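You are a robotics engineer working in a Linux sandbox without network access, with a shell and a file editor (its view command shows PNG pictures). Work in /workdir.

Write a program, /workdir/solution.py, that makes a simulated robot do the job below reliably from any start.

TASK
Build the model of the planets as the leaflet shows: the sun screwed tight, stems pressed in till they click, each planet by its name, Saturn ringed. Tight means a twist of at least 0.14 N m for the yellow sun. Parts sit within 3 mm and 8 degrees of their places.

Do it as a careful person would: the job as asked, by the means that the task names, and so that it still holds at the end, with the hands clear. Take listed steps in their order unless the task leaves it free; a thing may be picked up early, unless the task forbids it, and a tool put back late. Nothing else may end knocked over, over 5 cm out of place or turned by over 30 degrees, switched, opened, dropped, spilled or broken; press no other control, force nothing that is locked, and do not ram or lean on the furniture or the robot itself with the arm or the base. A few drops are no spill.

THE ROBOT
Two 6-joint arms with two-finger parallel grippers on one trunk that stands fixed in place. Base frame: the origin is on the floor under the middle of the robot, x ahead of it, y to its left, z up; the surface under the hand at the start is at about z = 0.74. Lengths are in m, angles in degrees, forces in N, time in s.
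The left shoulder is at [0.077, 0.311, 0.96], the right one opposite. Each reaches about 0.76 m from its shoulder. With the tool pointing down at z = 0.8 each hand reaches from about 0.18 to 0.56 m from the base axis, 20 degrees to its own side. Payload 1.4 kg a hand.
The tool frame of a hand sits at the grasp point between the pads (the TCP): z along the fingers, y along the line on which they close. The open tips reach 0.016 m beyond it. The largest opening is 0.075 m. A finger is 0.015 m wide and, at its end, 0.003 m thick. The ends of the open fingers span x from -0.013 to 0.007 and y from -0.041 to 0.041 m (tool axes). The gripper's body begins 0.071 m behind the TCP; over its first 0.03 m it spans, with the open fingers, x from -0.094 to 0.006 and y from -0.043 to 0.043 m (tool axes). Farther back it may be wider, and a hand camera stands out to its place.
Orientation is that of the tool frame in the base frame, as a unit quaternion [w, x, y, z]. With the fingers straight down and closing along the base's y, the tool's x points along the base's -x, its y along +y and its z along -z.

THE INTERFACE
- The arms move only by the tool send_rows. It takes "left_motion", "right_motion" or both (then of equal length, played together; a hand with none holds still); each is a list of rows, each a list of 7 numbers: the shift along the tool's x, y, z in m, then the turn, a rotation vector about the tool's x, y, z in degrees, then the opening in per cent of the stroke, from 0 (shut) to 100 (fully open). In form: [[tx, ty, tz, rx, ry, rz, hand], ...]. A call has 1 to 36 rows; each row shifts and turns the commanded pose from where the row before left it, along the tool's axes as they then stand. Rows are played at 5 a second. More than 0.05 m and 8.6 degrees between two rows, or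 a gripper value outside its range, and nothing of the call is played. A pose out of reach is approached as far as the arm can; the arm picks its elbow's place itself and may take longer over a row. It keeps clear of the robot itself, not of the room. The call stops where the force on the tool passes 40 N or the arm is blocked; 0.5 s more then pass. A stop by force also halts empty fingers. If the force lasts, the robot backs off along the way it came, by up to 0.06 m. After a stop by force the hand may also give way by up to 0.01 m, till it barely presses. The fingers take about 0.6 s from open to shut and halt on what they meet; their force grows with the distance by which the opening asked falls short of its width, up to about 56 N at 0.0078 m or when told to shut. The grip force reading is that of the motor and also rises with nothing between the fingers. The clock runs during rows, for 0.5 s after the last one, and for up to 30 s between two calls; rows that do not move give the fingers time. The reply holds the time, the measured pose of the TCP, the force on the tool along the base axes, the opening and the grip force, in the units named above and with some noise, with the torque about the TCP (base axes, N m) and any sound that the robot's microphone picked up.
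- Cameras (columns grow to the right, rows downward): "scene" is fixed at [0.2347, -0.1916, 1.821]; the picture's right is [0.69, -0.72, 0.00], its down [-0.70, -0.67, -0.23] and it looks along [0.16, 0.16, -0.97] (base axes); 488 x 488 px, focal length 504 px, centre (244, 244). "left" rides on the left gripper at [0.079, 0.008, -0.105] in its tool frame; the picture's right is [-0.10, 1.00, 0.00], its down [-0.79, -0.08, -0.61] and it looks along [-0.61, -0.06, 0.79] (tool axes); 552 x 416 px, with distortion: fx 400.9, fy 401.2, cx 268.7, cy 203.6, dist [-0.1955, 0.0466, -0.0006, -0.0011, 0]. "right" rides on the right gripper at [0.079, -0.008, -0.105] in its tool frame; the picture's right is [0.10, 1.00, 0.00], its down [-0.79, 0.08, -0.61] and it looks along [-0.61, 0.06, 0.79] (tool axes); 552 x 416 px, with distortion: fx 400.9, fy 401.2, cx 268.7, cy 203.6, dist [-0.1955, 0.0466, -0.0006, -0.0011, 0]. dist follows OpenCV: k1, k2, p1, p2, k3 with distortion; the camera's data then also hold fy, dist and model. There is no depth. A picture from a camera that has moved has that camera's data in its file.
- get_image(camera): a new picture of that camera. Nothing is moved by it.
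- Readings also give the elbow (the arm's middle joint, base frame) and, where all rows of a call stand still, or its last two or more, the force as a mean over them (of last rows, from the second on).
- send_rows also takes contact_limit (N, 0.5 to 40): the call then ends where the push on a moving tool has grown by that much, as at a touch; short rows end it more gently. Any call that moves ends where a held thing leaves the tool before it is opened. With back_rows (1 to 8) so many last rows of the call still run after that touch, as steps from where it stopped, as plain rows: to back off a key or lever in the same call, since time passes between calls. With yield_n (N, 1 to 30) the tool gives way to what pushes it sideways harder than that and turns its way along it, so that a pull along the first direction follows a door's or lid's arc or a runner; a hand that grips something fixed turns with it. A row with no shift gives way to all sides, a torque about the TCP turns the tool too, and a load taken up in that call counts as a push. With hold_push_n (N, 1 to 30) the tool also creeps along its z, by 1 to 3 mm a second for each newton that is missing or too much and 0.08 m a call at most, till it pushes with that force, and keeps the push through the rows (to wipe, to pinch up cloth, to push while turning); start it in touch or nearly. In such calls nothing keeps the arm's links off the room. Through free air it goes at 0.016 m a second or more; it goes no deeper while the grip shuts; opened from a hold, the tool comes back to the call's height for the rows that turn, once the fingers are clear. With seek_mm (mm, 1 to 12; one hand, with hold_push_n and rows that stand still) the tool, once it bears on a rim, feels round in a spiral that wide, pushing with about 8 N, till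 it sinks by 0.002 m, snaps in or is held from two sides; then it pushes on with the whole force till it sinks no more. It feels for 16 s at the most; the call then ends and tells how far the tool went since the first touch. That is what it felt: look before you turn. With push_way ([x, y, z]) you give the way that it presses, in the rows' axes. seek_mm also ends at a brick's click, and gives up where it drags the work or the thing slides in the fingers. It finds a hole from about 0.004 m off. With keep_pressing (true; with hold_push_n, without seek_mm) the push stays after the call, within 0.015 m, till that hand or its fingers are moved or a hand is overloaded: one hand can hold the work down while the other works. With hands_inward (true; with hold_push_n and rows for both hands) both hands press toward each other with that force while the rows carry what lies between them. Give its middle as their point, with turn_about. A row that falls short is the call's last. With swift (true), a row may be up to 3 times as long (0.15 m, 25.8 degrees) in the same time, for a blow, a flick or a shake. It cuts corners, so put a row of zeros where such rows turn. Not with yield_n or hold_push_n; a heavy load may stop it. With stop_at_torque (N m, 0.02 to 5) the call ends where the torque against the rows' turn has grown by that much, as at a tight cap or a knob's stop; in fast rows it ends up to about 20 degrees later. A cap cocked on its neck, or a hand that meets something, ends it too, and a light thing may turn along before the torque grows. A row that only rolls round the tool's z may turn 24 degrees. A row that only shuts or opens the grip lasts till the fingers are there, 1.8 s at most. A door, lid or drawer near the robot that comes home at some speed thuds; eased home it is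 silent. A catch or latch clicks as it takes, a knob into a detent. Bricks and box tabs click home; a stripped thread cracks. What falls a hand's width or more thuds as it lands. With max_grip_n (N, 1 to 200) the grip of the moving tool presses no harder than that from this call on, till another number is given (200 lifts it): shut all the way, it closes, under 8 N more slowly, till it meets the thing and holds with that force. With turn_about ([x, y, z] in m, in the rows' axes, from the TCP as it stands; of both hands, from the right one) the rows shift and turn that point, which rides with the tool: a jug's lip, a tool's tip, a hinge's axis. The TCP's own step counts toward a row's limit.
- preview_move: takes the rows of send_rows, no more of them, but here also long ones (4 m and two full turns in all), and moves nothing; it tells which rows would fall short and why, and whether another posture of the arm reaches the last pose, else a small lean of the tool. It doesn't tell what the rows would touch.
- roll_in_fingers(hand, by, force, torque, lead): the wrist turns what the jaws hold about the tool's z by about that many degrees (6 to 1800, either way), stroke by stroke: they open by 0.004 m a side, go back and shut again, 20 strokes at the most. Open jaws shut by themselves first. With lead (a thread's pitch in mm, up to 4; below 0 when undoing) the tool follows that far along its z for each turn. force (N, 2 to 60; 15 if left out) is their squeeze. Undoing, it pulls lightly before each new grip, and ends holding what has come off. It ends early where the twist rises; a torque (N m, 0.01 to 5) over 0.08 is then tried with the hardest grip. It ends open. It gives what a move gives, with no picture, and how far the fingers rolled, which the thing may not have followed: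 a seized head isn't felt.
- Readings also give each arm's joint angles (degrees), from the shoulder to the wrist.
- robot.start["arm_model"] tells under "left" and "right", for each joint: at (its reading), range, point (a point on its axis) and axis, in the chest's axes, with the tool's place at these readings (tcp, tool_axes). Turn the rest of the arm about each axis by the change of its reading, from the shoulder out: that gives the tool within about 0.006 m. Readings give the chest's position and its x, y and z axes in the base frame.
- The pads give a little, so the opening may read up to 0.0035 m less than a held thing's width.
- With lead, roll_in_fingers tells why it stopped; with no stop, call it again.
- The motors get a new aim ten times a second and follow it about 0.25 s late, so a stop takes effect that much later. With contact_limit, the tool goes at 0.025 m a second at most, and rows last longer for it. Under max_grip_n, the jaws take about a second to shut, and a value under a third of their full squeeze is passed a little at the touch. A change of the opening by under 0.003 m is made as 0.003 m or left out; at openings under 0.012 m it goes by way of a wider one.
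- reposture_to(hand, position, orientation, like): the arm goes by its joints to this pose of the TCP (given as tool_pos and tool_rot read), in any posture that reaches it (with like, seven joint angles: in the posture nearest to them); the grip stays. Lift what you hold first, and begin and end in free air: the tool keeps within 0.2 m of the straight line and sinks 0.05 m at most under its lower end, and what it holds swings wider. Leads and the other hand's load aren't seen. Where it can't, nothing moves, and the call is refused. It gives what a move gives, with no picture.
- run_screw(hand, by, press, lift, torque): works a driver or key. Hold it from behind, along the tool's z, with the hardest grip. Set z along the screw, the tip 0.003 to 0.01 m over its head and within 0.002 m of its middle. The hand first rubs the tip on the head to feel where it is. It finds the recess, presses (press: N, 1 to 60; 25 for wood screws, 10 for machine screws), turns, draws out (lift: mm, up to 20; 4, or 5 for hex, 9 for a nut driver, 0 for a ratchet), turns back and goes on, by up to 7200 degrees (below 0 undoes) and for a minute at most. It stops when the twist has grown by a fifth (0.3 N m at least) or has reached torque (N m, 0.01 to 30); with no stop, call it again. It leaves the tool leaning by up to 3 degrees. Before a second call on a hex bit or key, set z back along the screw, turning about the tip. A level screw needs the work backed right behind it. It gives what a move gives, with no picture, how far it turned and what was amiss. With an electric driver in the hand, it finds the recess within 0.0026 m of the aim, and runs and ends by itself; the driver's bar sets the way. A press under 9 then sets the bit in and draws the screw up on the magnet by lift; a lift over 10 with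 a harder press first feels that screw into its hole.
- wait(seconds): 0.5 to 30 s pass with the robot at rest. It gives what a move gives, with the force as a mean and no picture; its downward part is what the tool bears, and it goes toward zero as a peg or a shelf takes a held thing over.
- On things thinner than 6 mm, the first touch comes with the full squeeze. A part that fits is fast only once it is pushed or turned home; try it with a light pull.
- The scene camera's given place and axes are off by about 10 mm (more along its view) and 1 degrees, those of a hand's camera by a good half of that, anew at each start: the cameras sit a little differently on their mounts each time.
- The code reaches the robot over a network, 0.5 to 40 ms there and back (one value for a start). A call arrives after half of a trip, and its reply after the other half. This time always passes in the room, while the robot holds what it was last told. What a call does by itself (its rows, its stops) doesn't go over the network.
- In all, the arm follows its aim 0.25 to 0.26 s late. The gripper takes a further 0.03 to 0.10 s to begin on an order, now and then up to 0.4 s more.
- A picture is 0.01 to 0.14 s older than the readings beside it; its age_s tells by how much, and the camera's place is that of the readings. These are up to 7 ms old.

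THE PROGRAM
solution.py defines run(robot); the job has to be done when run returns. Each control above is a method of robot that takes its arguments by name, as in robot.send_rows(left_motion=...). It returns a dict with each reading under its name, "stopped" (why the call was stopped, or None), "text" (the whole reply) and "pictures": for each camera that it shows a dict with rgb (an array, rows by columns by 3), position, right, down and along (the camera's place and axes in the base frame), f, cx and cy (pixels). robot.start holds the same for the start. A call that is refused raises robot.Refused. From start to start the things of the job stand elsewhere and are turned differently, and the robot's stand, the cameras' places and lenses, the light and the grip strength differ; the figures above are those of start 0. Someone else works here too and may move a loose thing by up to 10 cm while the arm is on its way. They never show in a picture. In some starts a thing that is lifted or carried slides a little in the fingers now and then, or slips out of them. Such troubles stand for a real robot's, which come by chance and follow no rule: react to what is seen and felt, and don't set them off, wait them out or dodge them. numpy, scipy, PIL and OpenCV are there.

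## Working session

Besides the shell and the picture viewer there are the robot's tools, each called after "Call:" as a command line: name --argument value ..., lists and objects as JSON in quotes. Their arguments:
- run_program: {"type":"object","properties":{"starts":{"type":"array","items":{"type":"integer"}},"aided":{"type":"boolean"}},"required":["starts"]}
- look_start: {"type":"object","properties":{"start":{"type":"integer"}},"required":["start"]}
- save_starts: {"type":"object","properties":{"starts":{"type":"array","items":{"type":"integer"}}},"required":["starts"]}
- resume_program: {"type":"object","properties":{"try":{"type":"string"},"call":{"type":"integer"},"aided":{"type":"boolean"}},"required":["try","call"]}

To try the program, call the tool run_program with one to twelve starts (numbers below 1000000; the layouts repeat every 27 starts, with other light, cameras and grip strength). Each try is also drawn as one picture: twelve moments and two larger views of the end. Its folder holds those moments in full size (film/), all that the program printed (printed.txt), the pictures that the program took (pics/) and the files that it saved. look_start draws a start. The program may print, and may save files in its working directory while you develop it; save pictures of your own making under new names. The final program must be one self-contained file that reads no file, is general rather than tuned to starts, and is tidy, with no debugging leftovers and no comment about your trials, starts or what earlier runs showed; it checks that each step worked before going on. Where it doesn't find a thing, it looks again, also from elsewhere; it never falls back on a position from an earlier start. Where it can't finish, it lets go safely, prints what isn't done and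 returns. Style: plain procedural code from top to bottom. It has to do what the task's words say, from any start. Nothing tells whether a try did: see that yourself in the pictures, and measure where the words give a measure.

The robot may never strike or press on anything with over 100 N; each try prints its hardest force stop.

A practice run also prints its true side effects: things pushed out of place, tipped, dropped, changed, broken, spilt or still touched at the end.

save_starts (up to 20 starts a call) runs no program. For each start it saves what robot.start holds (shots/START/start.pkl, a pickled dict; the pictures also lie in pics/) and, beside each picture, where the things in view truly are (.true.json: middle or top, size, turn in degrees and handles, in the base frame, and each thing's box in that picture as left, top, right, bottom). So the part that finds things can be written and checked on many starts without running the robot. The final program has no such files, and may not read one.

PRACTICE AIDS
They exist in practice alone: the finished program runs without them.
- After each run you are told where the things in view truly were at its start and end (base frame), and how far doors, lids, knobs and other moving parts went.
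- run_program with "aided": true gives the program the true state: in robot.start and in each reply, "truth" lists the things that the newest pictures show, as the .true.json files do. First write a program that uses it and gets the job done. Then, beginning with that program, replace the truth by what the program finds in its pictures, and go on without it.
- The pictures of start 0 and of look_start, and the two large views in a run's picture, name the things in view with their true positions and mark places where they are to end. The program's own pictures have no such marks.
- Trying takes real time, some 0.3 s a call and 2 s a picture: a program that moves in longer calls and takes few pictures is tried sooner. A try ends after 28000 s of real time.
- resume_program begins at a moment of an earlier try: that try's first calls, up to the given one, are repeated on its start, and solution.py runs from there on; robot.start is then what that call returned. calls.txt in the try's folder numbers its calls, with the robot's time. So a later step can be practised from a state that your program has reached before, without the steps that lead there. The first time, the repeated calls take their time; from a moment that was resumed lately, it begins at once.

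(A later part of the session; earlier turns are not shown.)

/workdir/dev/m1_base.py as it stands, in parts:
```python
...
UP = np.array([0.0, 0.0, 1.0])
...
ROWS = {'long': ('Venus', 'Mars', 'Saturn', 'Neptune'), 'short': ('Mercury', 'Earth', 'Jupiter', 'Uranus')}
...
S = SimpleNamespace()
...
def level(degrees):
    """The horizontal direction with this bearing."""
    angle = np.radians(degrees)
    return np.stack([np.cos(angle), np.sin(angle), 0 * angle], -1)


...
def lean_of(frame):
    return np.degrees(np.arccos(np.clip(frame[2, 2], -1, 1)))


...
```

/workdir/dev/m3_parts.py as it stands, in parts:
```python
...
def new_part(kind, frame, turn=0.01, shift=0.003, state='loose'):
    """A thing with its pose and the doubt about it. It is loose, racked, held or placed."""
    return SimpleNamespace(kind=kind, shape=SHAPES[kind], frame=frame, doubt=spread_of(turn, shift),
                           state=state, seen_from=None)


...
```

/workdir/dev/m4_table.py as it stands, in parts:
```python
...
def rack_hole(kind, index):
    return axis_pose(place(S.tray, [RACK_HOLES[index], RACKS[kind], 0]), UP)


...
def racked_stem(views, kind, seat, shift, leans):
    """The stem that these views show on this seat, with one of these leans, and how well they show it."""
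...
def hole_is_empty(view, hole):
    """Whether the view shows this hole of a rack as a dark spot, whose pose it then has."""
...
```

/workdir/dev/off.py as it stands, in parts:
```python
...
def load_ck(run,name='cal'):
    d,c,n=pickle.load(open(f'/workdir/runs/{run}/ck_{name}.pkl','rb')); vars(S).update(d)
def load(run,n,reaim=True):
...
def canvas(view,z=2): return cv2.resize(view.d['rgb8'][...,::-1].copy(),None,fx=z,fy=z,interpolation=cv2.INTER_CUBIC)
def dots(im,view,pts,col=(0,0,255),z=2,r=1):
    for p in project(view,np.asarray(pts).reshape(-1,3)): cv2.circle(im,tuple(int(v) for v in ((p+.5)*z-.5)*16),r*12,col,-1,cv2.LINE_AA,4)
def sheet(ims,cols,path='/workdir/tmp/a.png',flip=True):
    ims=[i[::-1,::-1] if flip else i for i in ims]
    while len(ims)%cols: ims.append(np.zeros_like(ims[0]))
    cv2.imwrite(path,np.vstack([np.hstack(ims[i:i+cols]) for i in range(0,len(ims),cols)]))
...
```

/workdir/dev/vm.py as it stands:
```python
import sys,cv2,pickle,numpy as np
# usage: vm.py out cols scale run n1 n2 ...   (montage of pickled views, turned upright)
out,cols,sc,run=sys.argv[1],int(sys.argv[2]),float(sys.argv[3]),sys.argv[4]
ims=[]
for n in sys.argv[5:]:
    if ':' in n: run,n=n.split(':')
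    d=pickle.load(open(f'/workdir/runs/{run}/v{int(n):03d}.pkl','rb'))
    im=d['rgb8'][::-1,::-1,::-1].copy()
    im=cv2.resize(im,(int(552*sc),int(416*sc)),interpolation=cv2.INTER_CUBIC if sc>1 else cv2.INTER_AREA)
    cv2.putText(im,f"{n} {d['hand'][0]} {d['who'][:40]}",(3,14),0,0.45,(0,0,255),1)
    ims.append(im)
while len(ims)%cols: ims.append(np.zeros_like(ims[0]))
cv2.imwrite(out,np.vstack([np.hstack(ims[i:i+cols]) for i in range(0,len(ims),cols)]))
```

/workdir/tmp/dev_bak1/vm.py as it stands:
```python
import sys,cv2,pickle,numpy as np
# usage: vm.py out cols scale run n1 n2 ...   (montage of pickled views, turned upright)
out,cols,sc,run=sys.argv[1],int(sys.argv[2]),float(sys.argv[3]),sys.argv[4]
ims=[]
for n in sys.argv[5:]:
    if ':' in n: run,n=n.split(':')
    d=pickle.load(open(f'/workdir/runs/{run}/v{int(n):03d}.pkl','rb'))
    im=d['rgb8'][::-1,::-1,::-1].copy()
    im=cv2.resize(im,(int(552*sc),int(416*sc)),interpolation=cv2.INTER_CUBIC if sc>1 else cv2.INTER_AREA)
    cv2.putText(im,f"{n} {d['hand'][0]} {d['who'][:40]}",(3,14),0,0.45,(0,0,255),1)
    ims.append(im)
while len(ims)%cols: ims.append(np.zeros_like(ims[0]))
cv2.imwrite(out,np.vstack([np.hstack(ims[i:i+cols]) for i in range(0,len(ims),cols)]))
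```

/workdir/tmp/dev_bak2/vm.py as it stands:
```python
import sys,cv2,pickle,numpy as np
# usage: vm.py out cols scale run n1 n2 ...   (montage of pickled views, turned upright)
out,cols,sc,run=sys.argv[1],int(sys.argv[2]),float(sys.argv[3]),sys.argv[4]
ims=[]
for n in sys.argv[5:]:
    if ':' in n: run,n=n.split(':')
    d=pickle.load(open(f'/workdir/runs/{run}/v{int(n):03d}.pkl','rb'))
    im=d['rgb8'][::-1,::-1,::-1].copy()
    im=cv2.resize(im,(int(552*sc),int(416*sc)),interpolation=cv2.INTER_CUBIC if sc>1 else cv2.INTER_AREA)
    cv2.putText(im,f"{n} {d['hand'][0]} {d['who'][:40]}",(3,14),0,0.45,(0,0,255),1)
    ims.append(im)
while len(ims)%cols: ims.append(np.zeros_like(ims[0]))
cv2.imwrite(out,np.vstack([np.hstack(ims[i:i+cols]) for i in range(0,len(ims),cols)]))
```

Call:
resume_program --try "038_start3" --call 1102 --aided true

```text
start 3: the program ran to its end; ended at 2263 s after 760 calls; force stops 0; side effects: none; picture: runs/039_start3/film.png
truly, at the start (base frame, m): planet board middle [0.515, 0.083, 0.77], turned -84.0 degrees; grey planet middle [0.513, -0.276, 0.754], turned -89.0 degrees; cream planet middle [0.447, -0.197, 0.757], turned -89.0 degrees; blue planet middle [0.581, -0.274, 0.757], turned -89.0 degrees; red planet middle [0.512, -0.196, 0.755], turned -89.0 degrees; orange planet middle [0.652, -0.193, 0.766], turned -89.0 degrees; planet ring middle [0.632, 0.41, 0.755], turned -90.0 degrees; beige planet middle [0.653, -0.273, 0.762], turned -89.0 degrees; teal planet middle [0.448, -0.277, 0.76], turned -89.0 degrees; purple planet middle [0.58, -0.194, 0.759], turned -89.0 degrees; short silver stem middle [0.391, 0.317, 0.749], turned 156.0 degrees; long gold stem middle [0.435, 0.4, 0.786],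 turned -90.0 degrees; short silver stem middle [0.48, 0.33, 0.771], turned -90.0 degrees; long gold stem middle [0.48, 0.4, 0.786], turned -90.0 degrees; short silver stem middle [0.525, 0.33, 0.771], turned -90.0 degrees; long gold stem middle [0.525, 0.4, 0.786], turned -90.0 degrees
truly, at the end (base frame, m): planet board middle [0.359, 0.067, 0.77], turned -46.0 degrees; grey planet middle [0.276, 0.095, 0.8], turned -9.0 degrees; cream planet middle [0.353, 0.138, 0.833], turned -47.0 degrees; blue planet middle [0.312, 0.058, 0.803], turned 3.0 degrees; red planet middle [0.391, 0.098, 0.831], turned -51.0 degrees; orange planet middle [0.358, 0.011, 0.812], turned -53.0 degrees; planet ring middle [0.44, 0.049, 0.838], turned -164.0 degrees; beige planet middle [0.44, 0.049, 0.838], turned 23.0 degrees; teal planet middle [0.41, -0.043, 0.806], turned -56.0 degrees; short silver stem middle [0.41, -0.043, 0.775], turned 103.0 degrees; long gold stem middle [0.353, 0.138, 0.79], turned -133.0 degrees; short silver stem middle [0.276, 0.096, 0.775], turned -138.0 degrees; long gold stem middle [0.391, 0.099, 0.79], turned -123.0 degrees; short silver stem middle [0.312, 0.058, 0.775], turned -128.0 degrees; long gold stem middle [0.44, 0.048, 0.79], turned -135.0 degrees; short silver stem middle [0.358, 0.011, 0.775], turned -138.0 degrees
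 -6.9] ('teal planet', [0.41, -0.044, 0.806], 1)
[2234 c1845] r {'max_grip_n': 200} stop: None F [-0.3, 0.5, 1.3] gap 0.0448 tool [404.7 -53.7 811.1] tilt15.5 cmd-read [ 3.6 -4.2 -0.5] []
[2236 c1847] v486 Uranus/placed ok q0.94 s1.00 at[408.3 -52.1 806.2] d[ 0.4 0. -0.3] lean0.0 intool[-0.1 -0.3 32.3]
[2236 c1847] shows Uranus 486 True
[2236 c1847] DONE set_planet_Uranus 43 s, wall 2115
checkpoint set_planet_Uranus call 1847 t 2236.1
[2250 c1855] v487 ring/placed ok q0.72 s0.30 at[439.1 40.7 838.5] d[0.3 0.5 0.9] lean1.2 intool[-125.  -71.8  94.4]
[2250 c1855] shows ring 487 True
[2250 c1855] v487 Mercury/placed ok q1.00 s0.81 at[276.8 92.3 798.1] d[-0.1 0.1 -0.2] lean0.0 intool[-51.9 85.8 115.9]
[2250 c1855] shows Mercury 487 True
[2250 c1855] v487 Venus/placed ok q0.93 s1.00 at[354.9 133.2 832.2] d[-0.7 0.4 -1.1] lean0.0 intool[-139.5  52.1 104.3]
[2250 c1855] shows Venus 487 True
[2250 c1855] v487 Earth/placed ok q0.83 s1.00 at[312.5 53.9 802.1] d[-0.6 -0.4 -0.6] lean0.0 intool[-46.7 33.7 110.6]
[2250 c1855] shows Earth 487 True
[2250 c1855] v487 Mars/placed ok q0.95 s1.00 at[392.6 92.5 829. ] d[-0.6 -0.1 0.1] lean0.0 intool[-132.  -2.9 105.8]
[2250 c1855] shows Mars 487 True
[2250 c1855] v487 Jupiter/placed ok q0.92 s1.00 at[356.8  4.8 812.1] d[-0. -0.4 -0.9] lean0.0 intool[-40.5 -31.8 98.7]
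[2250 c1855] shows Jupiter 487 True
[2250 c1855] v487 Saturn/placed ok q0.87 s0.25 at[441.8 40.3 840.3] d[-2. -1.9 -2.4] lean1.9 intool[-126.8 -74.2  93. ]
[2250 c1855] shows Saturn 487 False
[2250 c1855] v488 Saturn/placed FAIL q0.36 s0.55 at[439.4 39. 837.4] d[0. 0. 0.] lean0.0 intool[-50.6 -77.7 76.8]
[2250 c1855] shows Saturn 488 False
[2250 c1855] v489 Saturn/placed ok q0.48 s1.00 at[438.6 40.9 838. ] d[ 0.4 0.8 -0.3] lean0.7 intool[-144.3 -23.9  70.7]
[2250 c1855] shows Saturn 489 True
[2250 c1855] v487 Uranus/placed ok q0.92 s1.00 at[407.3 -50.3 805. ] d[ 0.1 -0.1 -0.3] lean0.0 intool[ -29.2 -105.9 103.4]
[2250 c1855] shows Uranus 487 True
[2250 c1855] v487 Neptune/placed ok q0.98 s0.85 at[488.7 -12.5 834.1] d[-0.3 -0.4 0.3] lean0.0 intool[-115.3 -144.  96.5]
[2250 c1855] shows Neptune 487 True
[2250 c1855] DONE inspect 14 s, wall 2127
checkpoint inspect call 1855 t 2249.7
[2252 c1857] l {'max_grip_n': 200} stop: None F [0.8, -0.1, -0.3] gap 0.075 tool [270.1 456.1 949.6] tilt5.0 cmd-read [-2.3 3.6 0. ] []
[2255 c1860] r {'max_grip_n': 200} stop: None F [1.8, 3.0, 0.6] gap 0.0748 tool [285.5 49.4 895. ] tilt4.9 cmd-read [1.8 3.2 1.3] []
The model is built.
```

View /workdir/runs/039_start3/film.png

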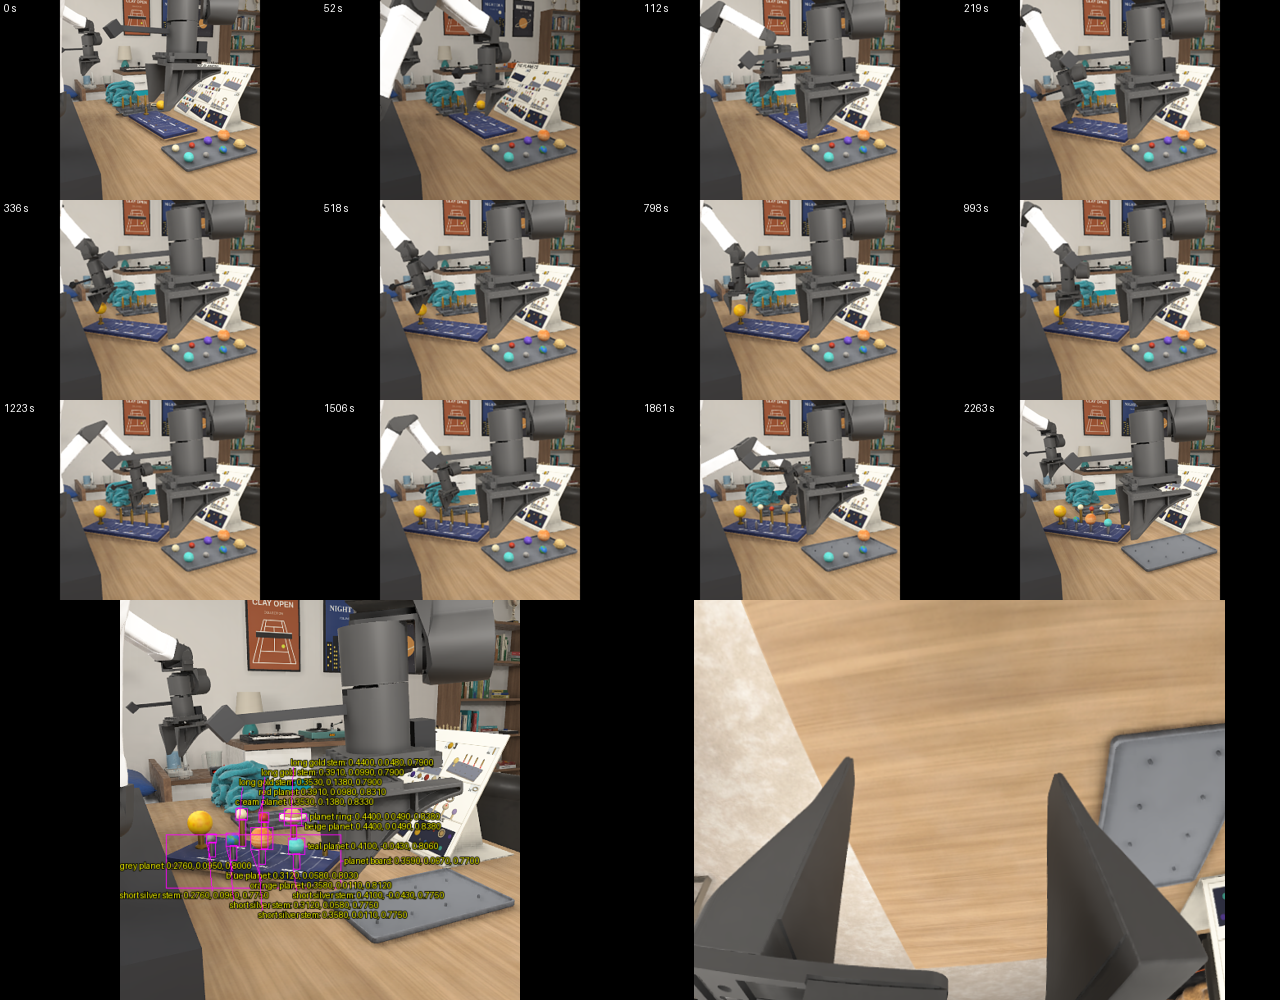

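```bash
cd /workdir; P=runs/039_start3/printed.txt; grep -E 'DONE|FAILED|TOOK|turn | IN |SEAT|sunk. False' $P | cut -c1-150 | head -70
```

```text
[1415 c1136] TOOK short left tilt0 room55
[1461 c1167] TOOK short left tilt-35 room49
[1480 c1185] IN short 10
[1491 c1190] SEAT short [-3.8 -1.1 -9.6] ('short silver stem', [0.43, 0.331, 0.771], 2)
[1510 c1208] TOOK short left tilt15 room65
[1528 c1229] IN short 10
[1541 c1239] DONE set_stem_Uranus 190 s, wall 1309
[1564 c1254] TOOK Venus right tilt15 room66
[1578 c1269] IN Venus 8
[1582 c1272] SEAT Venus [ 0.8 0.4 -5.6] ('cream planet', [0.352, 0.138, 0.833], 1)
[1584 c1275] DONE set_planet_Venus 44 s, wall 1359
[1604 c1293] TOOK Mars right tilt15 room58
[1620 c1313] IN Mars 10
[1624 c1316] SEAT Mars [ 1.8 2.1 -7.5] ('red planet', [0.391, 0.098, 0.831], 1)
[1626 c1319] DONE set_planet_Mars 42 s, wall 1411
[1647 c1338] TOOK Saturn right tilt25 room22
[1652 c1342] FAILED the board is not where it was bring<fetch<set_planet<persist<persist
[1778 c1416] TOOK Saturn right tilt15 room41
[1795 c1438] IN Saturn 11
[1799 c1441] SEAT Saturn [ 1.3 1.7 -7.2] ('beige planet', [0.439, 0.048, 0.838], 0)
[1802 c1444] shows Saturn 367 True
[1802 c1444] DONE set_planet_Saturn 175 s, wall 1573
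checkpoint set_planet_Saturn call 1444 t 1801.7
[1819 c1461] TOOK Neptune right tilt15 room38
[1834 c1481] IN Neptune 10
[1838 c1484] SEAT Neptune [ 0.7 1.4 -7.4] ('purple planet', [0.489, -0.004, 0.836], 2)
[1841 c1487] DONE set_planet_Neptune 40 s, wall 1620
[1867 c1508] TOOK ring left tilt30 room31
[1887 c1530] SEAT ring [-0.3 1. -1.5] ('planet ring', [0.44, 0.049, 0.838], 0)
[1893 c1536] DONE set_ring 52 s, wall 1679
[1917 c1555] TOOK Mercury right tilt15 room60
[1936 c1577] IN Mercury 11
[1940 c1580] SEAT Mercury [ 1.  0.6 -5.9] ('grey planet', [0.276, 0.095, 0.8], 1)
[1943 c1583] DONE set_planet_Mercury 50 s, wall 1734
[1964 c1602] TOOK Earth right tilt15 room39
[1984 c1626] sunk? False [0.8 0.2 0.3] est [313.  53.5 809.7] true ('blue planet', [0.312, 0.057, 0.812], 13)
[1992 c1629] sunk? False [ 0.6 0.6 -0.1] est [312.8 53.8 809.4] true ('blue planet', [0.312, 0.058, 0.812], 13)
[2002 c1642] sunk? False [-0.7 0.4 0.1] est [312.3 53.2 809.5] true ('blue planet', [0.311, 0.057, 0.812], 13)
[2010 c1645] sunk? False [-6.2 2.7 -1. ] est [307.9 54.7 808.2] true ('blue planet', [0.306, 0.059, 0.811], 12)
[2020 c1659] sunk? False [ 1.7 2.1 -0.3] est [314.9 54.7 809.4] true ('blue planet', [0.313, 0.059, 0.812], 13)
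[2028 c1661] sunk? False [-1.8 2.9 -6.5] est [312.3 55. 803.2] true ('blue planet', [0.31, 0.059, 0.806], 12)
[2038 c1675] sunk? False [ 0.2 -2.4 -0.3] est [312.9 50.7 809.5] true ('blue planet', [0.311, 0.054, 0.812], 13)
[2046 c1677] sunk? False [ -3.6 -16.5 -12.6] est [308.  38.5 797.8] true ('blue planet', [0.308, 0.041, 0.8], 14)
[2059 c1697] sunk? False [-1.5 1.9 -2.8] est [310.4 55.7 807. ] true ('blue planet', [0.309, 0.059, 0.81], 13)
[2068 c1700] IN Earth 96
[2072 c1703] SEAT Earth [ 0.2 3.3 -6.2] ('blue planet', [0.31, 0.059, 0.805], 13)
[2074 c1706] DONE set_planet_Earth 131 s, wall 1946
[2170 c1774] TOOK Jupiter right tilt30 room33
[2186 c1794] IN Jupiter 10
[2190 c1797] SEAT Jupiter [ 0.8 1.6 -6.7] ('orange planet', [0.357, 0.011, 0.813], 2)
[2193 c1800] DONE set_planet_Jupiter 118 s, wall 2060
[2211 c1817] TOOK Uranus right tilt15 room63
[2230 c1841] IN Uranus 12
[2233 c1844] SEAT Uranus [ 0.7 0.4 -6.9] ('teal planet', [0.41, -0.044, 0.806], 1)
[2236 c1847] DONE set_planet_Uranus 43 s, wall 2115
[2250 c1855] shows Saturn 487 False
[2250 c1855] shows Saturn 488 False
[2250 c1855] shows Saturn 489 True
[2250 c1855] DONE inspect 14 s, wall 2127
```

```bash
cd /workdir; P=runs/039_start3/printed.txt; awk '/checkpoint set_planet_Mars/{f=1} f{print; n++} n>22{exit}' $P | grep -v nudge | cut -c1-200; echo; awk '/checkpoint set_planet_Mercury/{f=1} f{print; n++} n>12{exit}' $P | grep -v nudge | cut -c1-200; echo;  awk '/checkpoint set_planet_Earth/{f=1} f{print; n++} n>14{exit}' $P | grep -v nudge | cut -c1-200; grep -E 'board \[' $P | cut -c1-700
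```

```text
checkpoint set_planet_Mars call 1319 t 1626.5
[1632 c1320] travel r [ 641.9 -288.8 817.9] head1 tilt25 room15
[1632 c1321] v329 Saturn/loose ok q0.74 s0.63 at[ 653.3 -288.6 768.9] d[-7.8 -0. -2.5] lean0.6 intool[12.2 -1.6 52.5]
[1636 c1326] v330 Saturn/loose ok q0.70 s1.00 at[ 653.8 -288.6 769.8] d[-0.8 0. -0.7] lean0.9 intool[ 1.3 0.5 21. ]
[1640 c1331] r {'max_grip_n': 200} stop: None F [3.5, 0.1, 0.4] gap 0.0475 tool [ 647.6 -288.9 773.9] tilt24.8 cmd-read [-0.9 0. -3.4] []
[1644 c1336] r {'max_grip_n': 200} stop: None F [-3.9, -0.3, -0.5] gap 0.04 tool [ 647.2 -288.8 773. ] tilt24.8 cmd-read [-1.4 -0.7 -6.3] []
[1647 c1338] TOOK Saturn right tilt25 room22
[1647 c1339] v331 Saturn/held q0.78/0.84 s0.73 d[-0.1 0.2 -1.7] lean1.0 intool[-4.7 0.2 3.9] gap0.04
[1652 c1341] travel r [435.5 37.7 925. ] head42 tilt24 room37
[1652 c1342] v332 Saturn/held q0.76/0.78 s0.77 d[-0.1 0.  0.1] lean0.8 intool[-4.8 0.2 4. ] gap0.04
[1652 c1342] FAILED the board is not where it was bring<fetch<set_planet<persist<persist
Setback: the board is not where it was
[1656 c1344] l {'max_grip_n': 200} stop: None F [1.5, 0.2, 0.6] gap 0.0378 tool [269. 459.6 954.6] tilt6.2 cmd-read [ 0.3 0.1 -1.8] []
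[1664 c1348] travel r [ 309.4 -132.8 774.2] head125 tilt25 room19
[1668 c1352] r {'max_grip_n': 200} stop: None F [-0.4, -0.1, 0.0] gap 0.0552 tool [ 309.5 -131.8 759.1] tilt24.9 cmd-read [-2.6 -2.1 -1. ] []
[1742 c1403] board [358.9 60.6 761.1] -47.4 parts post[270 158 761] long[355 132 791] long[392  91 791] long[439  39 791] long[488 -14 791] short[277  91 776] short[312  53 776] short[356   4 776] sun
[1768 c1406] travel r [ 302.5 -134.3 811.4] head55 tilt15 room45
[1768 c1407] v356 Saturn/loose ok q0.73 s1.00 at[ 307.1 -127.6 755.6] d[-3.4 0.2 1.7] lean0.8 intool[ 2.7 -1.6 54.9]
[1771 c1410] v357 Saturn/loose ok q0.50 s1.00 at[ 307.9 -126.9 754.9] d[-0.8 -0.2 0.9] lean1.1 intool[ 2.9 -0.3 25.8]
[1773 c1412] r {'max_grip_n': 200} stop: None F [-0.2, 0.1, 0.4] gap 0.047 tool [ 304.8 -130.  759.5] tilt15.0 cmd-read [ 0.5 -0.6 0.4] []
[1775 c1414] r {'max_grip_n': 200} stop: None F [0.2, -0.7, -0.1] gap 0.04 tool [ 304.9 -130.3 759.3] tilt15.2 cmd-read [ 0.9 -0.7 1.1] []
[1778 c1416] TOOK Saturn right tilt15 room41
[1778 c1417] v358 Saturn/held q0.72/0.67 s0.72 d[-0.1 0.1 -1.4] lean0.8 intool[-3.4 0.1 4. ] gap0.04

checkpoint set_planet_Mercury call 1583 t 1943.0
[1950 c1585] travel r [ 573.3 -286.2 812.9] head-39 tilt15 room34
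[1950 c1586] v404 Earth/loose ok q0.75 s1.00 at[ 575.6 -288.2 758.8] d[ 1.2 -0.2 -5.1] lean0.0 intool[ 9.4 0.3 49.2]
[1953 c1590] v405 Earth/loose ok q0.83 s1.00 at[ 576.2 -286.7 758.9] d[ 0.4 1.5 -0.3] lean0.0 intool[ 2.4 1.2 28.7]
[1958 c1595] r {'max_grip_n': 200} stop: None F [1.3, 0.4, 0.1] gap 0.0307 tool [ 571.9 -283.2 766.6] tilt15.2 cmd-read [-0.1 1.1 -2.7] []
[1962 c1600] r {'max_grip_n': 200} stop: None F [2.9, 0.6, 1.7] gap 0.0242 tool [ 573.6 -283.7 772.4] tilt15.1 cmd-read [-0.7 0.1 -3.9] []
[1964 c1602] TOOK Earth right tilt15 room39
[1964 c1603] v406 Earth/held q0.97/0.97 s0.69 d[-0.5 0.2 -2. ] lean0.6 intool[-0.7 0.2 12. ] gap0.0242
[1970 c1604] travel r [310.2 50.8 925. ] head55 tilt15 room31
[1970 c1605] v407 Earth/held q0.94/0.94 s0.73 d[-0.4 0.  0.5] lean0.5 intool[-1.1 0.3 12.4] gap0.0242
[1972 c1607] travel r [310.2 50.8 859.2] head55 tilt15 room46
[1972 c1608] v408 Earth/held q0.88/0.88 s0.69 d[-0.4 -0.  0.6] lean0.2 intool[-1.5 0.2 13. ] gap0.0242
[1972 c1608] v408 short/placed ok q0.74 s1.00 at[313.  53.1 760.8] d[ 0. -0.1 0. ] lean0.1 intool[21.3 -1.7 94.8]

checkpoint set_planet_Earth call 1706 t 2074.4
[2156 c1758] travel r [ 641.6 -209.5 821.7] head9 tilt30 room29
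[2156 c1759] v462 Jupiter/loose ok q0.92 s1.00 at[ 648.1 -206.4 770.1] d[-2.1 2. -1.9] lean0.0 intool[15.8 2. 46.4]
[2158 c1762] v463 Jupiter/loose ok q0.92 s1.00 at[ 648.4 -205.  768.9] d[0.1 1.3 1.2] lean0.0 intool[ 7.  0.6 25.4]
[2163 c1767] r {'max_grip_n': 200} stop: None F [-3.3, -0.8, -0.2] gap 0.0491 tool [ 642.5 -206.3 774.8] tilt29.8 cmd-read [ 2.3 -0.1 5.5] []
[2167 c1772] r {'max_grip_n': 200} stop: None F [-4.3, -1.3, 0.8] gap 0.0416 tool [ 643.9 -204.9 779.1] tilt30.2 cmd-read [2.3 0.3 4.3] []
[2170 c1774] TOOK Jupiter right tilt30 room33
[2170 c1775] v464 Jupiter/held q0.85/0.88 s0.85 d[-0.8 0.1 -1.7] lean0.6 intool[0.5 0.1 9.3] gap0.0416
[2174 c1776] travel r [353.  2.8 925. ] head46 tilt30 room57
[2174 c1777] v465 Jupiter/held q0.82/0.85 s0.83 d[-0.  0.1 0.1] lean0.1 intool[0.5 0.2 9.4] gap0.0416
[2176 c1779] travel r [353.  2.8 865.9] head46 tilt30 room66
[2176 c1780] v466 Jupiter/held q0.85/0.85 s0.83 d[ 0. -0.  0.1] lean0.3 intool[0.5 0.1 9.5] gap0.0416
[2176 c1780] v466 short/placed ok q0.73 s0.82 at[358.6  4. 760.8] d[0.2 0.2 0.1] lean0.2 intool[48.9 -1.8 92.3]
[2178 c1782] v467 Jupiter/held q0.95/0.95 s0.83 d[ 0. -0. 0.] lean0.1 intool[0.5 0.1 9.5] gap0.0416
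[2178 c1782] v467 short/placed ok q0.70 s1.00 at[358.2  4.6 760.5] d[ 0.1 -0.1 0.2] lean0.2 intool[41.3 3.4 83.6]
[1742 c1403] board [358.9 60.6 761.1] -47.4 parts post[270 158 761] long[355 132 791] long[392  91 791] long[439  39 791] long[488 -14 791] short[277  91 776] short[312  53 776] short[356   4 776] sun[270 158 817] Venus[355 132 831] Mars[392  91 829] short[407 -51 776] long[444 391 786] ring[639 397 756] Mercury[ 507 -287  753] Earth[ 578 -290  754] Saturn[ 305 -131  756] Uranus[ 439 -285  759] Neptune[ 575 -208  760]
```

```bash
cd /workdir; cat dev/off.py; grep -E 'board \[' runs/038_start3/printed.txt | cut -c1-700; python3 - <<'E'
import pickle,glob
for f in sorted(glob.glob('/workdir/runs/039_start3/v*.pkl')):
    n=int(f[-7:-4])
    if 331<n<357 or 432<n<463:
        d=pickle.load(open(f,'rb')); print(n,d['hand'][0],d['who'][:36],(d['tool'][:3,3]*1e3).round(),end=' | ')
E
```

```text
# offline helper: exec all modules, load views
import glob,pickle,json,os,sys,time
for f in sorted(glob.glob('/workdir/dev/m[1-9]*.py')): exec(compile(open(f).read(),f,'exec'))
np.set_printoptions(precision=4,suppress=True,linewidth=200)
class _Fake:
    def get_image(s,camera): return {'pictures':{camera:s.p}}
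def load_ck(run,name='cal'):
    d,c,n=pickle.load(open(f'/workdir/runs/{run}/ck_{name}.pkl','rb')); vars(S).update(d)
def load(run,n,reaim=True):
    d=pickle.load(open(f'/workdir/runs/{run}/v{n:03d}.pkl','rb'))
    S.robot=_Fake(); S.robot.p=dict(rgb=d['rgb8'],f=d['focal'][0],fy=d['focal'][1],cx=d['centre'][0]+.5,cy=d['centre'][1]+.5,dist=d['dist'])
    h=d['hand']; old=getattr(S,'reply',None)
    v=rotvec(d['read'][:3,:3]) if np.trace(d['read'][:3,:3])>-0.99 else cv2.Rodrigues(d['read'][:3,:3])[0].ravel(); a=norm(v)
    S.reply={h+'_tool_rot':[np.cos(a/2),*(np.sin(a/2)*v/a)],h+'_tool_pos':d['read'][:3,3],h+'_finger_gap':d['gap']}
    view=look(h); view.read=d['read']
    if reaim: aim(view)
    else: view.tool,view.camera=d['tool'],d['camera']
    view.d=d; view.n=n
    return view
def count(run): return len(glob.glob(f'/workdir/runs/{run}/v*.pkl'))
def canvas(view,z=2): return cv2.resize(view.d['rgb8'][...,::-1].copy(),None,fx=z,fy=z,interpolation=cv2.INTER_CUBIC)
def dots(im,view,pts,col=(0,0,255),z=2,r=1):
    for p in project(view,np.asarray(pts).reshape(-1,3)): cv2.circle(im,tuple(int(v) for v in ((p+.5)*z-.5)*16),r*12,col,-1,cv2.LINE_AA,4)
def sheet(ims,cols,path='/workdir/tmp/a.png',flip=True):
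    ims=[i[::-1,::-1] if flip else i for i in ims]
    while len(ims)%cols: ims.append(np.zeros_like(ims[0]))
    cv2.imwrite(path,np.vstack([np.hstack(ims[i:i+cols]) for i in range(0,len(ims),cols)]))
def truth(start):
    th={}
    for f in glob.glob(f'/workdir/shots/{start%27}/pics/*.true.json'):
        for t in json.load(open(f))['things']: th[(t['name'],tuple(t['centre']))]=t
    return list(th.values())
RUNS=['009_start3','009_start14','010_start5','010_start16','010_start20','010_start26','010_start13']

def load_old(run):
    "checkpoints made with the older gauge: lift by 4 mm; returns all views"
    load_ck(run)
    for h in HANDS: S.errors[h][8]+=0.004
    S.board=flattened(S.board); S.cast={}; S.parts=[]; S.tray=None
    S.bare,S.low=np.zeros(GRID.shape[:2],bool),np.zeros(GRID.shape[:2],bool)
    vs=[load(run,n) for n in range(1,count(run)+1)]
    for h in HANDS: learn_cast(h,[v for v in vs if v.hand==h][1:9])
    return vs
def showmap(H):
    im=cv2.applyColorMap(np.uint8(np.clip((H-0.738)/0.06,0,1)**.6*255),cv2.COLORMAP_TURBO); return im[::-1,::-1].copy()
[132 c86] board [517.2 72.6 762. ] -85.5 parts post[507 204 762] long[444 394 786] long[490 391 787] long[535 390 787] long[581 389 787] short[488 322 773] short[533 321 773] short[578 319 773] sun[643 311 771] ring[644 399 755] short[396 314 753] Mercury[ 507 -287  753] Venus[ 436 -207  757] Earth[ 577 -284  754] Mars[ 508 -207  753] Saturn[ 650 -286  761] Uranus[ 435 -287  759] Neptune[ 575 -207  759]
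[653 c545] board [360.  61.4 761.2] -47.3 parts post[271 158 761] long[445 394 787] long[490 392 787] long[535 390 787] long[580 389 787] short[487 321 773] short[532 320 773] short[578 319 773] sun[289 342 768] ring[645 399 754] short[397 312 751] Mercury[ 507 -288  753] Venus[ 438 -208  756] Earth[ 573 -285  755] Mars[ 508 -207  752] Saturn[ 647 -289  763] Uranus[ 439 -286  755] Neptune[ 575 -207  759]
332 r watch<watch<bring [436.  37. 924.] | 333 r views_of<find_board<take_stock [315.   8. 918.] | 334 r views_of<survey_views<take_stock [ 250. -126.  900.] | 335 r views_of<survey_views<take_stock [ 241. -274.  900.] | 336 r views_of<survey_views<take_stock [ 264. -418.  900.] | 337 r views_of<survey_views<take_stock [ 389. -435.  892.] | 338 r views_of<survey_views<take_stock [ 384. -309.  890.] | 339 r views_of<survey_views<take_stock [ 378. -174.  893.] | 340 r views_of<survey_views<take_stock [ 493. -165.  887.] | 341 r views_of<survey_views<take_stock [ 511. -294.  883.] | 342 r views_of<survey_views<take_stock [ 492. -419.  880.] | 343 l views_of<find_board<take_stock [302. 105. 918.] | 344 l views_of<survey_views<take_stock [252. 125. 903.] | 345 l views_of<survey_views<take_stock [241. 273. 903.] | 346 l views_of<survey_views<take_stock [264. 419. 903.] | 347 l views_of<survey_views<take_stock [391. 434. 892.] | 348 l views_of<survey_views<take_stock [385. 306. 891.] | 349 l views_of<survey_views<take_stock [379. 177. 895.] | 350 l views_of<survey_views<take_stock [491. 165. 886.] | 351 l views_of<survey_views<take_stock [509. 289. 882.] | 352 l views_of<survey_views<take_stock [489. 416. 883.] | 353 l views_of<survey_views<find_tray [486. 388. 894.] | 354 l views_of<survey_views<find_tray [476. 352. 889.] | 355 l views_of<survey_views<find_tray [494. 316. 892.]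 | 356 r come_to<take<take [ 299. -136.  809.] | 433 r watch<watch<sight [308.  51. 829.] | 434 r watch<watch<sight [308.  49. 826.] | 435 r watch<watch<sight [309.  50. 825.] | 436 r watch<watch<sight [307.  50. 821.] | 437 r watch<watch<sight [308.  51. 816.] | 438 r watch<watch<sight [307.  51. 815.] | 439 r leave<set_planet<persist [306.  50. 846.] | 440 l views_of<survey_views<search [480. 354. 896.] | 441 l views_of<survey_views<search [503. 315. 892.] | 442 l views_of<survey_views<search [375. 348. 894.] | 443 l views_of<survey_views<search [471. 441. 899.] | 444 l views_of<survey_views<search [550. 351. 896.] | 445 l views_of<survey_views<search [481. 256. 895.] | 446 l views_of<survey_views<search [250. 127. 899.] | 447 l views_of<survey_views<search [239. 274. 900.] | 448 l views_of<survey_views<search [266. 419. 900.] | 449 l views_of<survey_views<search [387. 434. 895.] | 450 l views_of<survey_views<search [384. 308. 893.] | 451 l views_of<survey_views<search [379. 174. 897.] | 452 l views_of<survey_views<search [493. 162. 896.] | 453 l views_of<survey_views<search [509. 296. 896.] | 454 l views_of<survey_views<search [491. 421. 895.] | 455 r views_of<survey_views<search [ 251. -125.  902.] | 456 r views_of<survey_views<search [ 240. -274.  901.] | 457 r views_of<survey_views<search [ 266. -418.  900.] | 458 r views_of<survey_views<search [ 391. -435.  900.] | 459 r views_of<survey_views<search [ 384. -306.  897.] | 460 r views_of<survey_views<search [ 379. -173.  900.] | 461 r views_of<survey_views<search [ 494. -166.  896.] | 462 r come_to<take<take [ 640. -210.  818.] | 
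```

```bash
cd /workdir; python3 dev/vm.py tmp/a.png 3 0.75 039_start3 332 339 340 341 353 461
```

```text
(no output)
```

View /workdir/tmp/a.png

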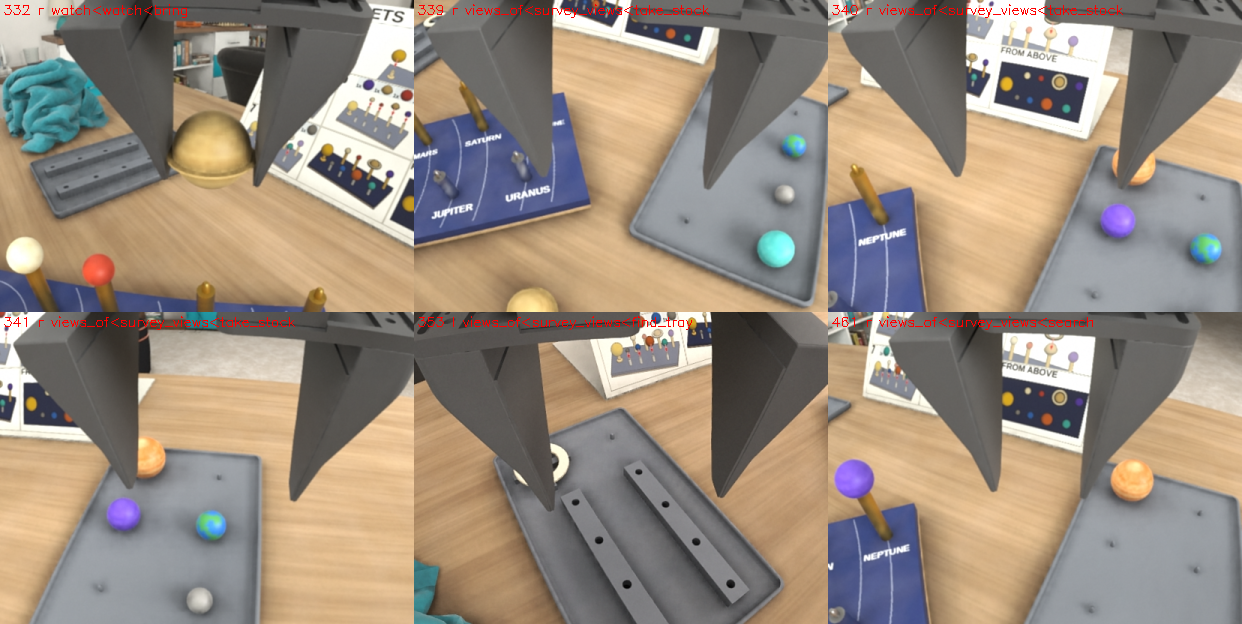

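```bash
cd /workdir; cat > /tmp/t1.py <<'E'
exec(open('/workdir/dev/off.py').read())
run='039_start3'
load_ck(run,'set_planet_Saturn')
S.parts=[p for p in S.parts if p.state=='placed']
vs=[load(run,n) for n in (353,354,355)]
for kind in ROWS:
  for index in range(4):
    seat=rack_hole(kind,index); sh=0.004 if kind=='long' else 0.002
    hs=[new_part('rack hole',seat,0.01,(sh,sh,0.0015)) for _ in vs]
    e=[hole_is_empty(v,h) for v,h in zip(vs,hs)]
    a=racked_stem(vs,kind,seat[:3,3],sh,[0*UP]); b=racked_stem(vs,kind,seat[:3,3],0.002,0.3*level(np.arange(0,360,45)))
    print(kind,index,e,[(round(h.quality,2),round(h.in_sight,2)) for h in hs],round(a[1],2),round(b[1],2),lean_of(b[0].frame).round())
ims=[]
for v in vs:
    im=canvas(v,1); dots(im,v,[rack_hole(k,i)[:3,3] for k in ROWS for i in range(4)],z=1,r=2); ims.append(im)
sheet(ims,3)
E
python3 /tmp/t1.py
```

```text
long 0 [False, False, False] [(0.0, np.float64(0.0)), (np.float64(0.3), np.float64(0.96)), (np.float64(0.33), np.float64(1.0))] 0.0 0.6 15.0
long 1 [False, False, np.True_] [(np.float64(0.29), np.float64(1.0)), (np.float64(0.29), np.float64(1.0)), (np.float64(1.0), np.float64(1.0))] 0.0 0.0 17.0
long 2 [False, np.True_, np.True_] [(np.float64(0.29), np.float64(1.0)), (np.float64(1.0), np.float64(1.0)), (np.float64(1.0), np.float64(1.0))] 0.0 0.0 47.0
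long 3 [False, np.True_, np.True_] [(np.float64(0.38), np.float64(1.0)), (np.float64(1.0), np.float64(1.0)), (np.float64(1.0), np.float64(1.0))] 0.0 0.0 17.0
short 0 [False, False, False] [(np.float64(0.33), np.float64(1.0)), (np.float64(0.22), np.float64(0.75)), (0.0, np.float64(0.21))] 0.0 0.0 17.0
short 1 [False, False, np.True_] [(np.float64(0.33), np.float64(1.0)), (np.float64(0.29), np.float64(1.0)), (np.float64(1.0), np.float64(1.0))] 0.0 0.0 17.0
short 2 [False, False, np.True_] [(np.float64(0.29), np.float64(1.0)), (np.float64(0.29), np.float64(1.0)), (np.float64(1.0), np.float64(1.0))] 0.0 0.0 17.0
short 3 [False, np.True_, np.True_] [(np.float64(0.25), np.float64(1.0)), (np.float64(1.0), np.float64(1.0)), (np.float64(1.0), np.float64(1.0))] 0.0 0.0 17.0
```

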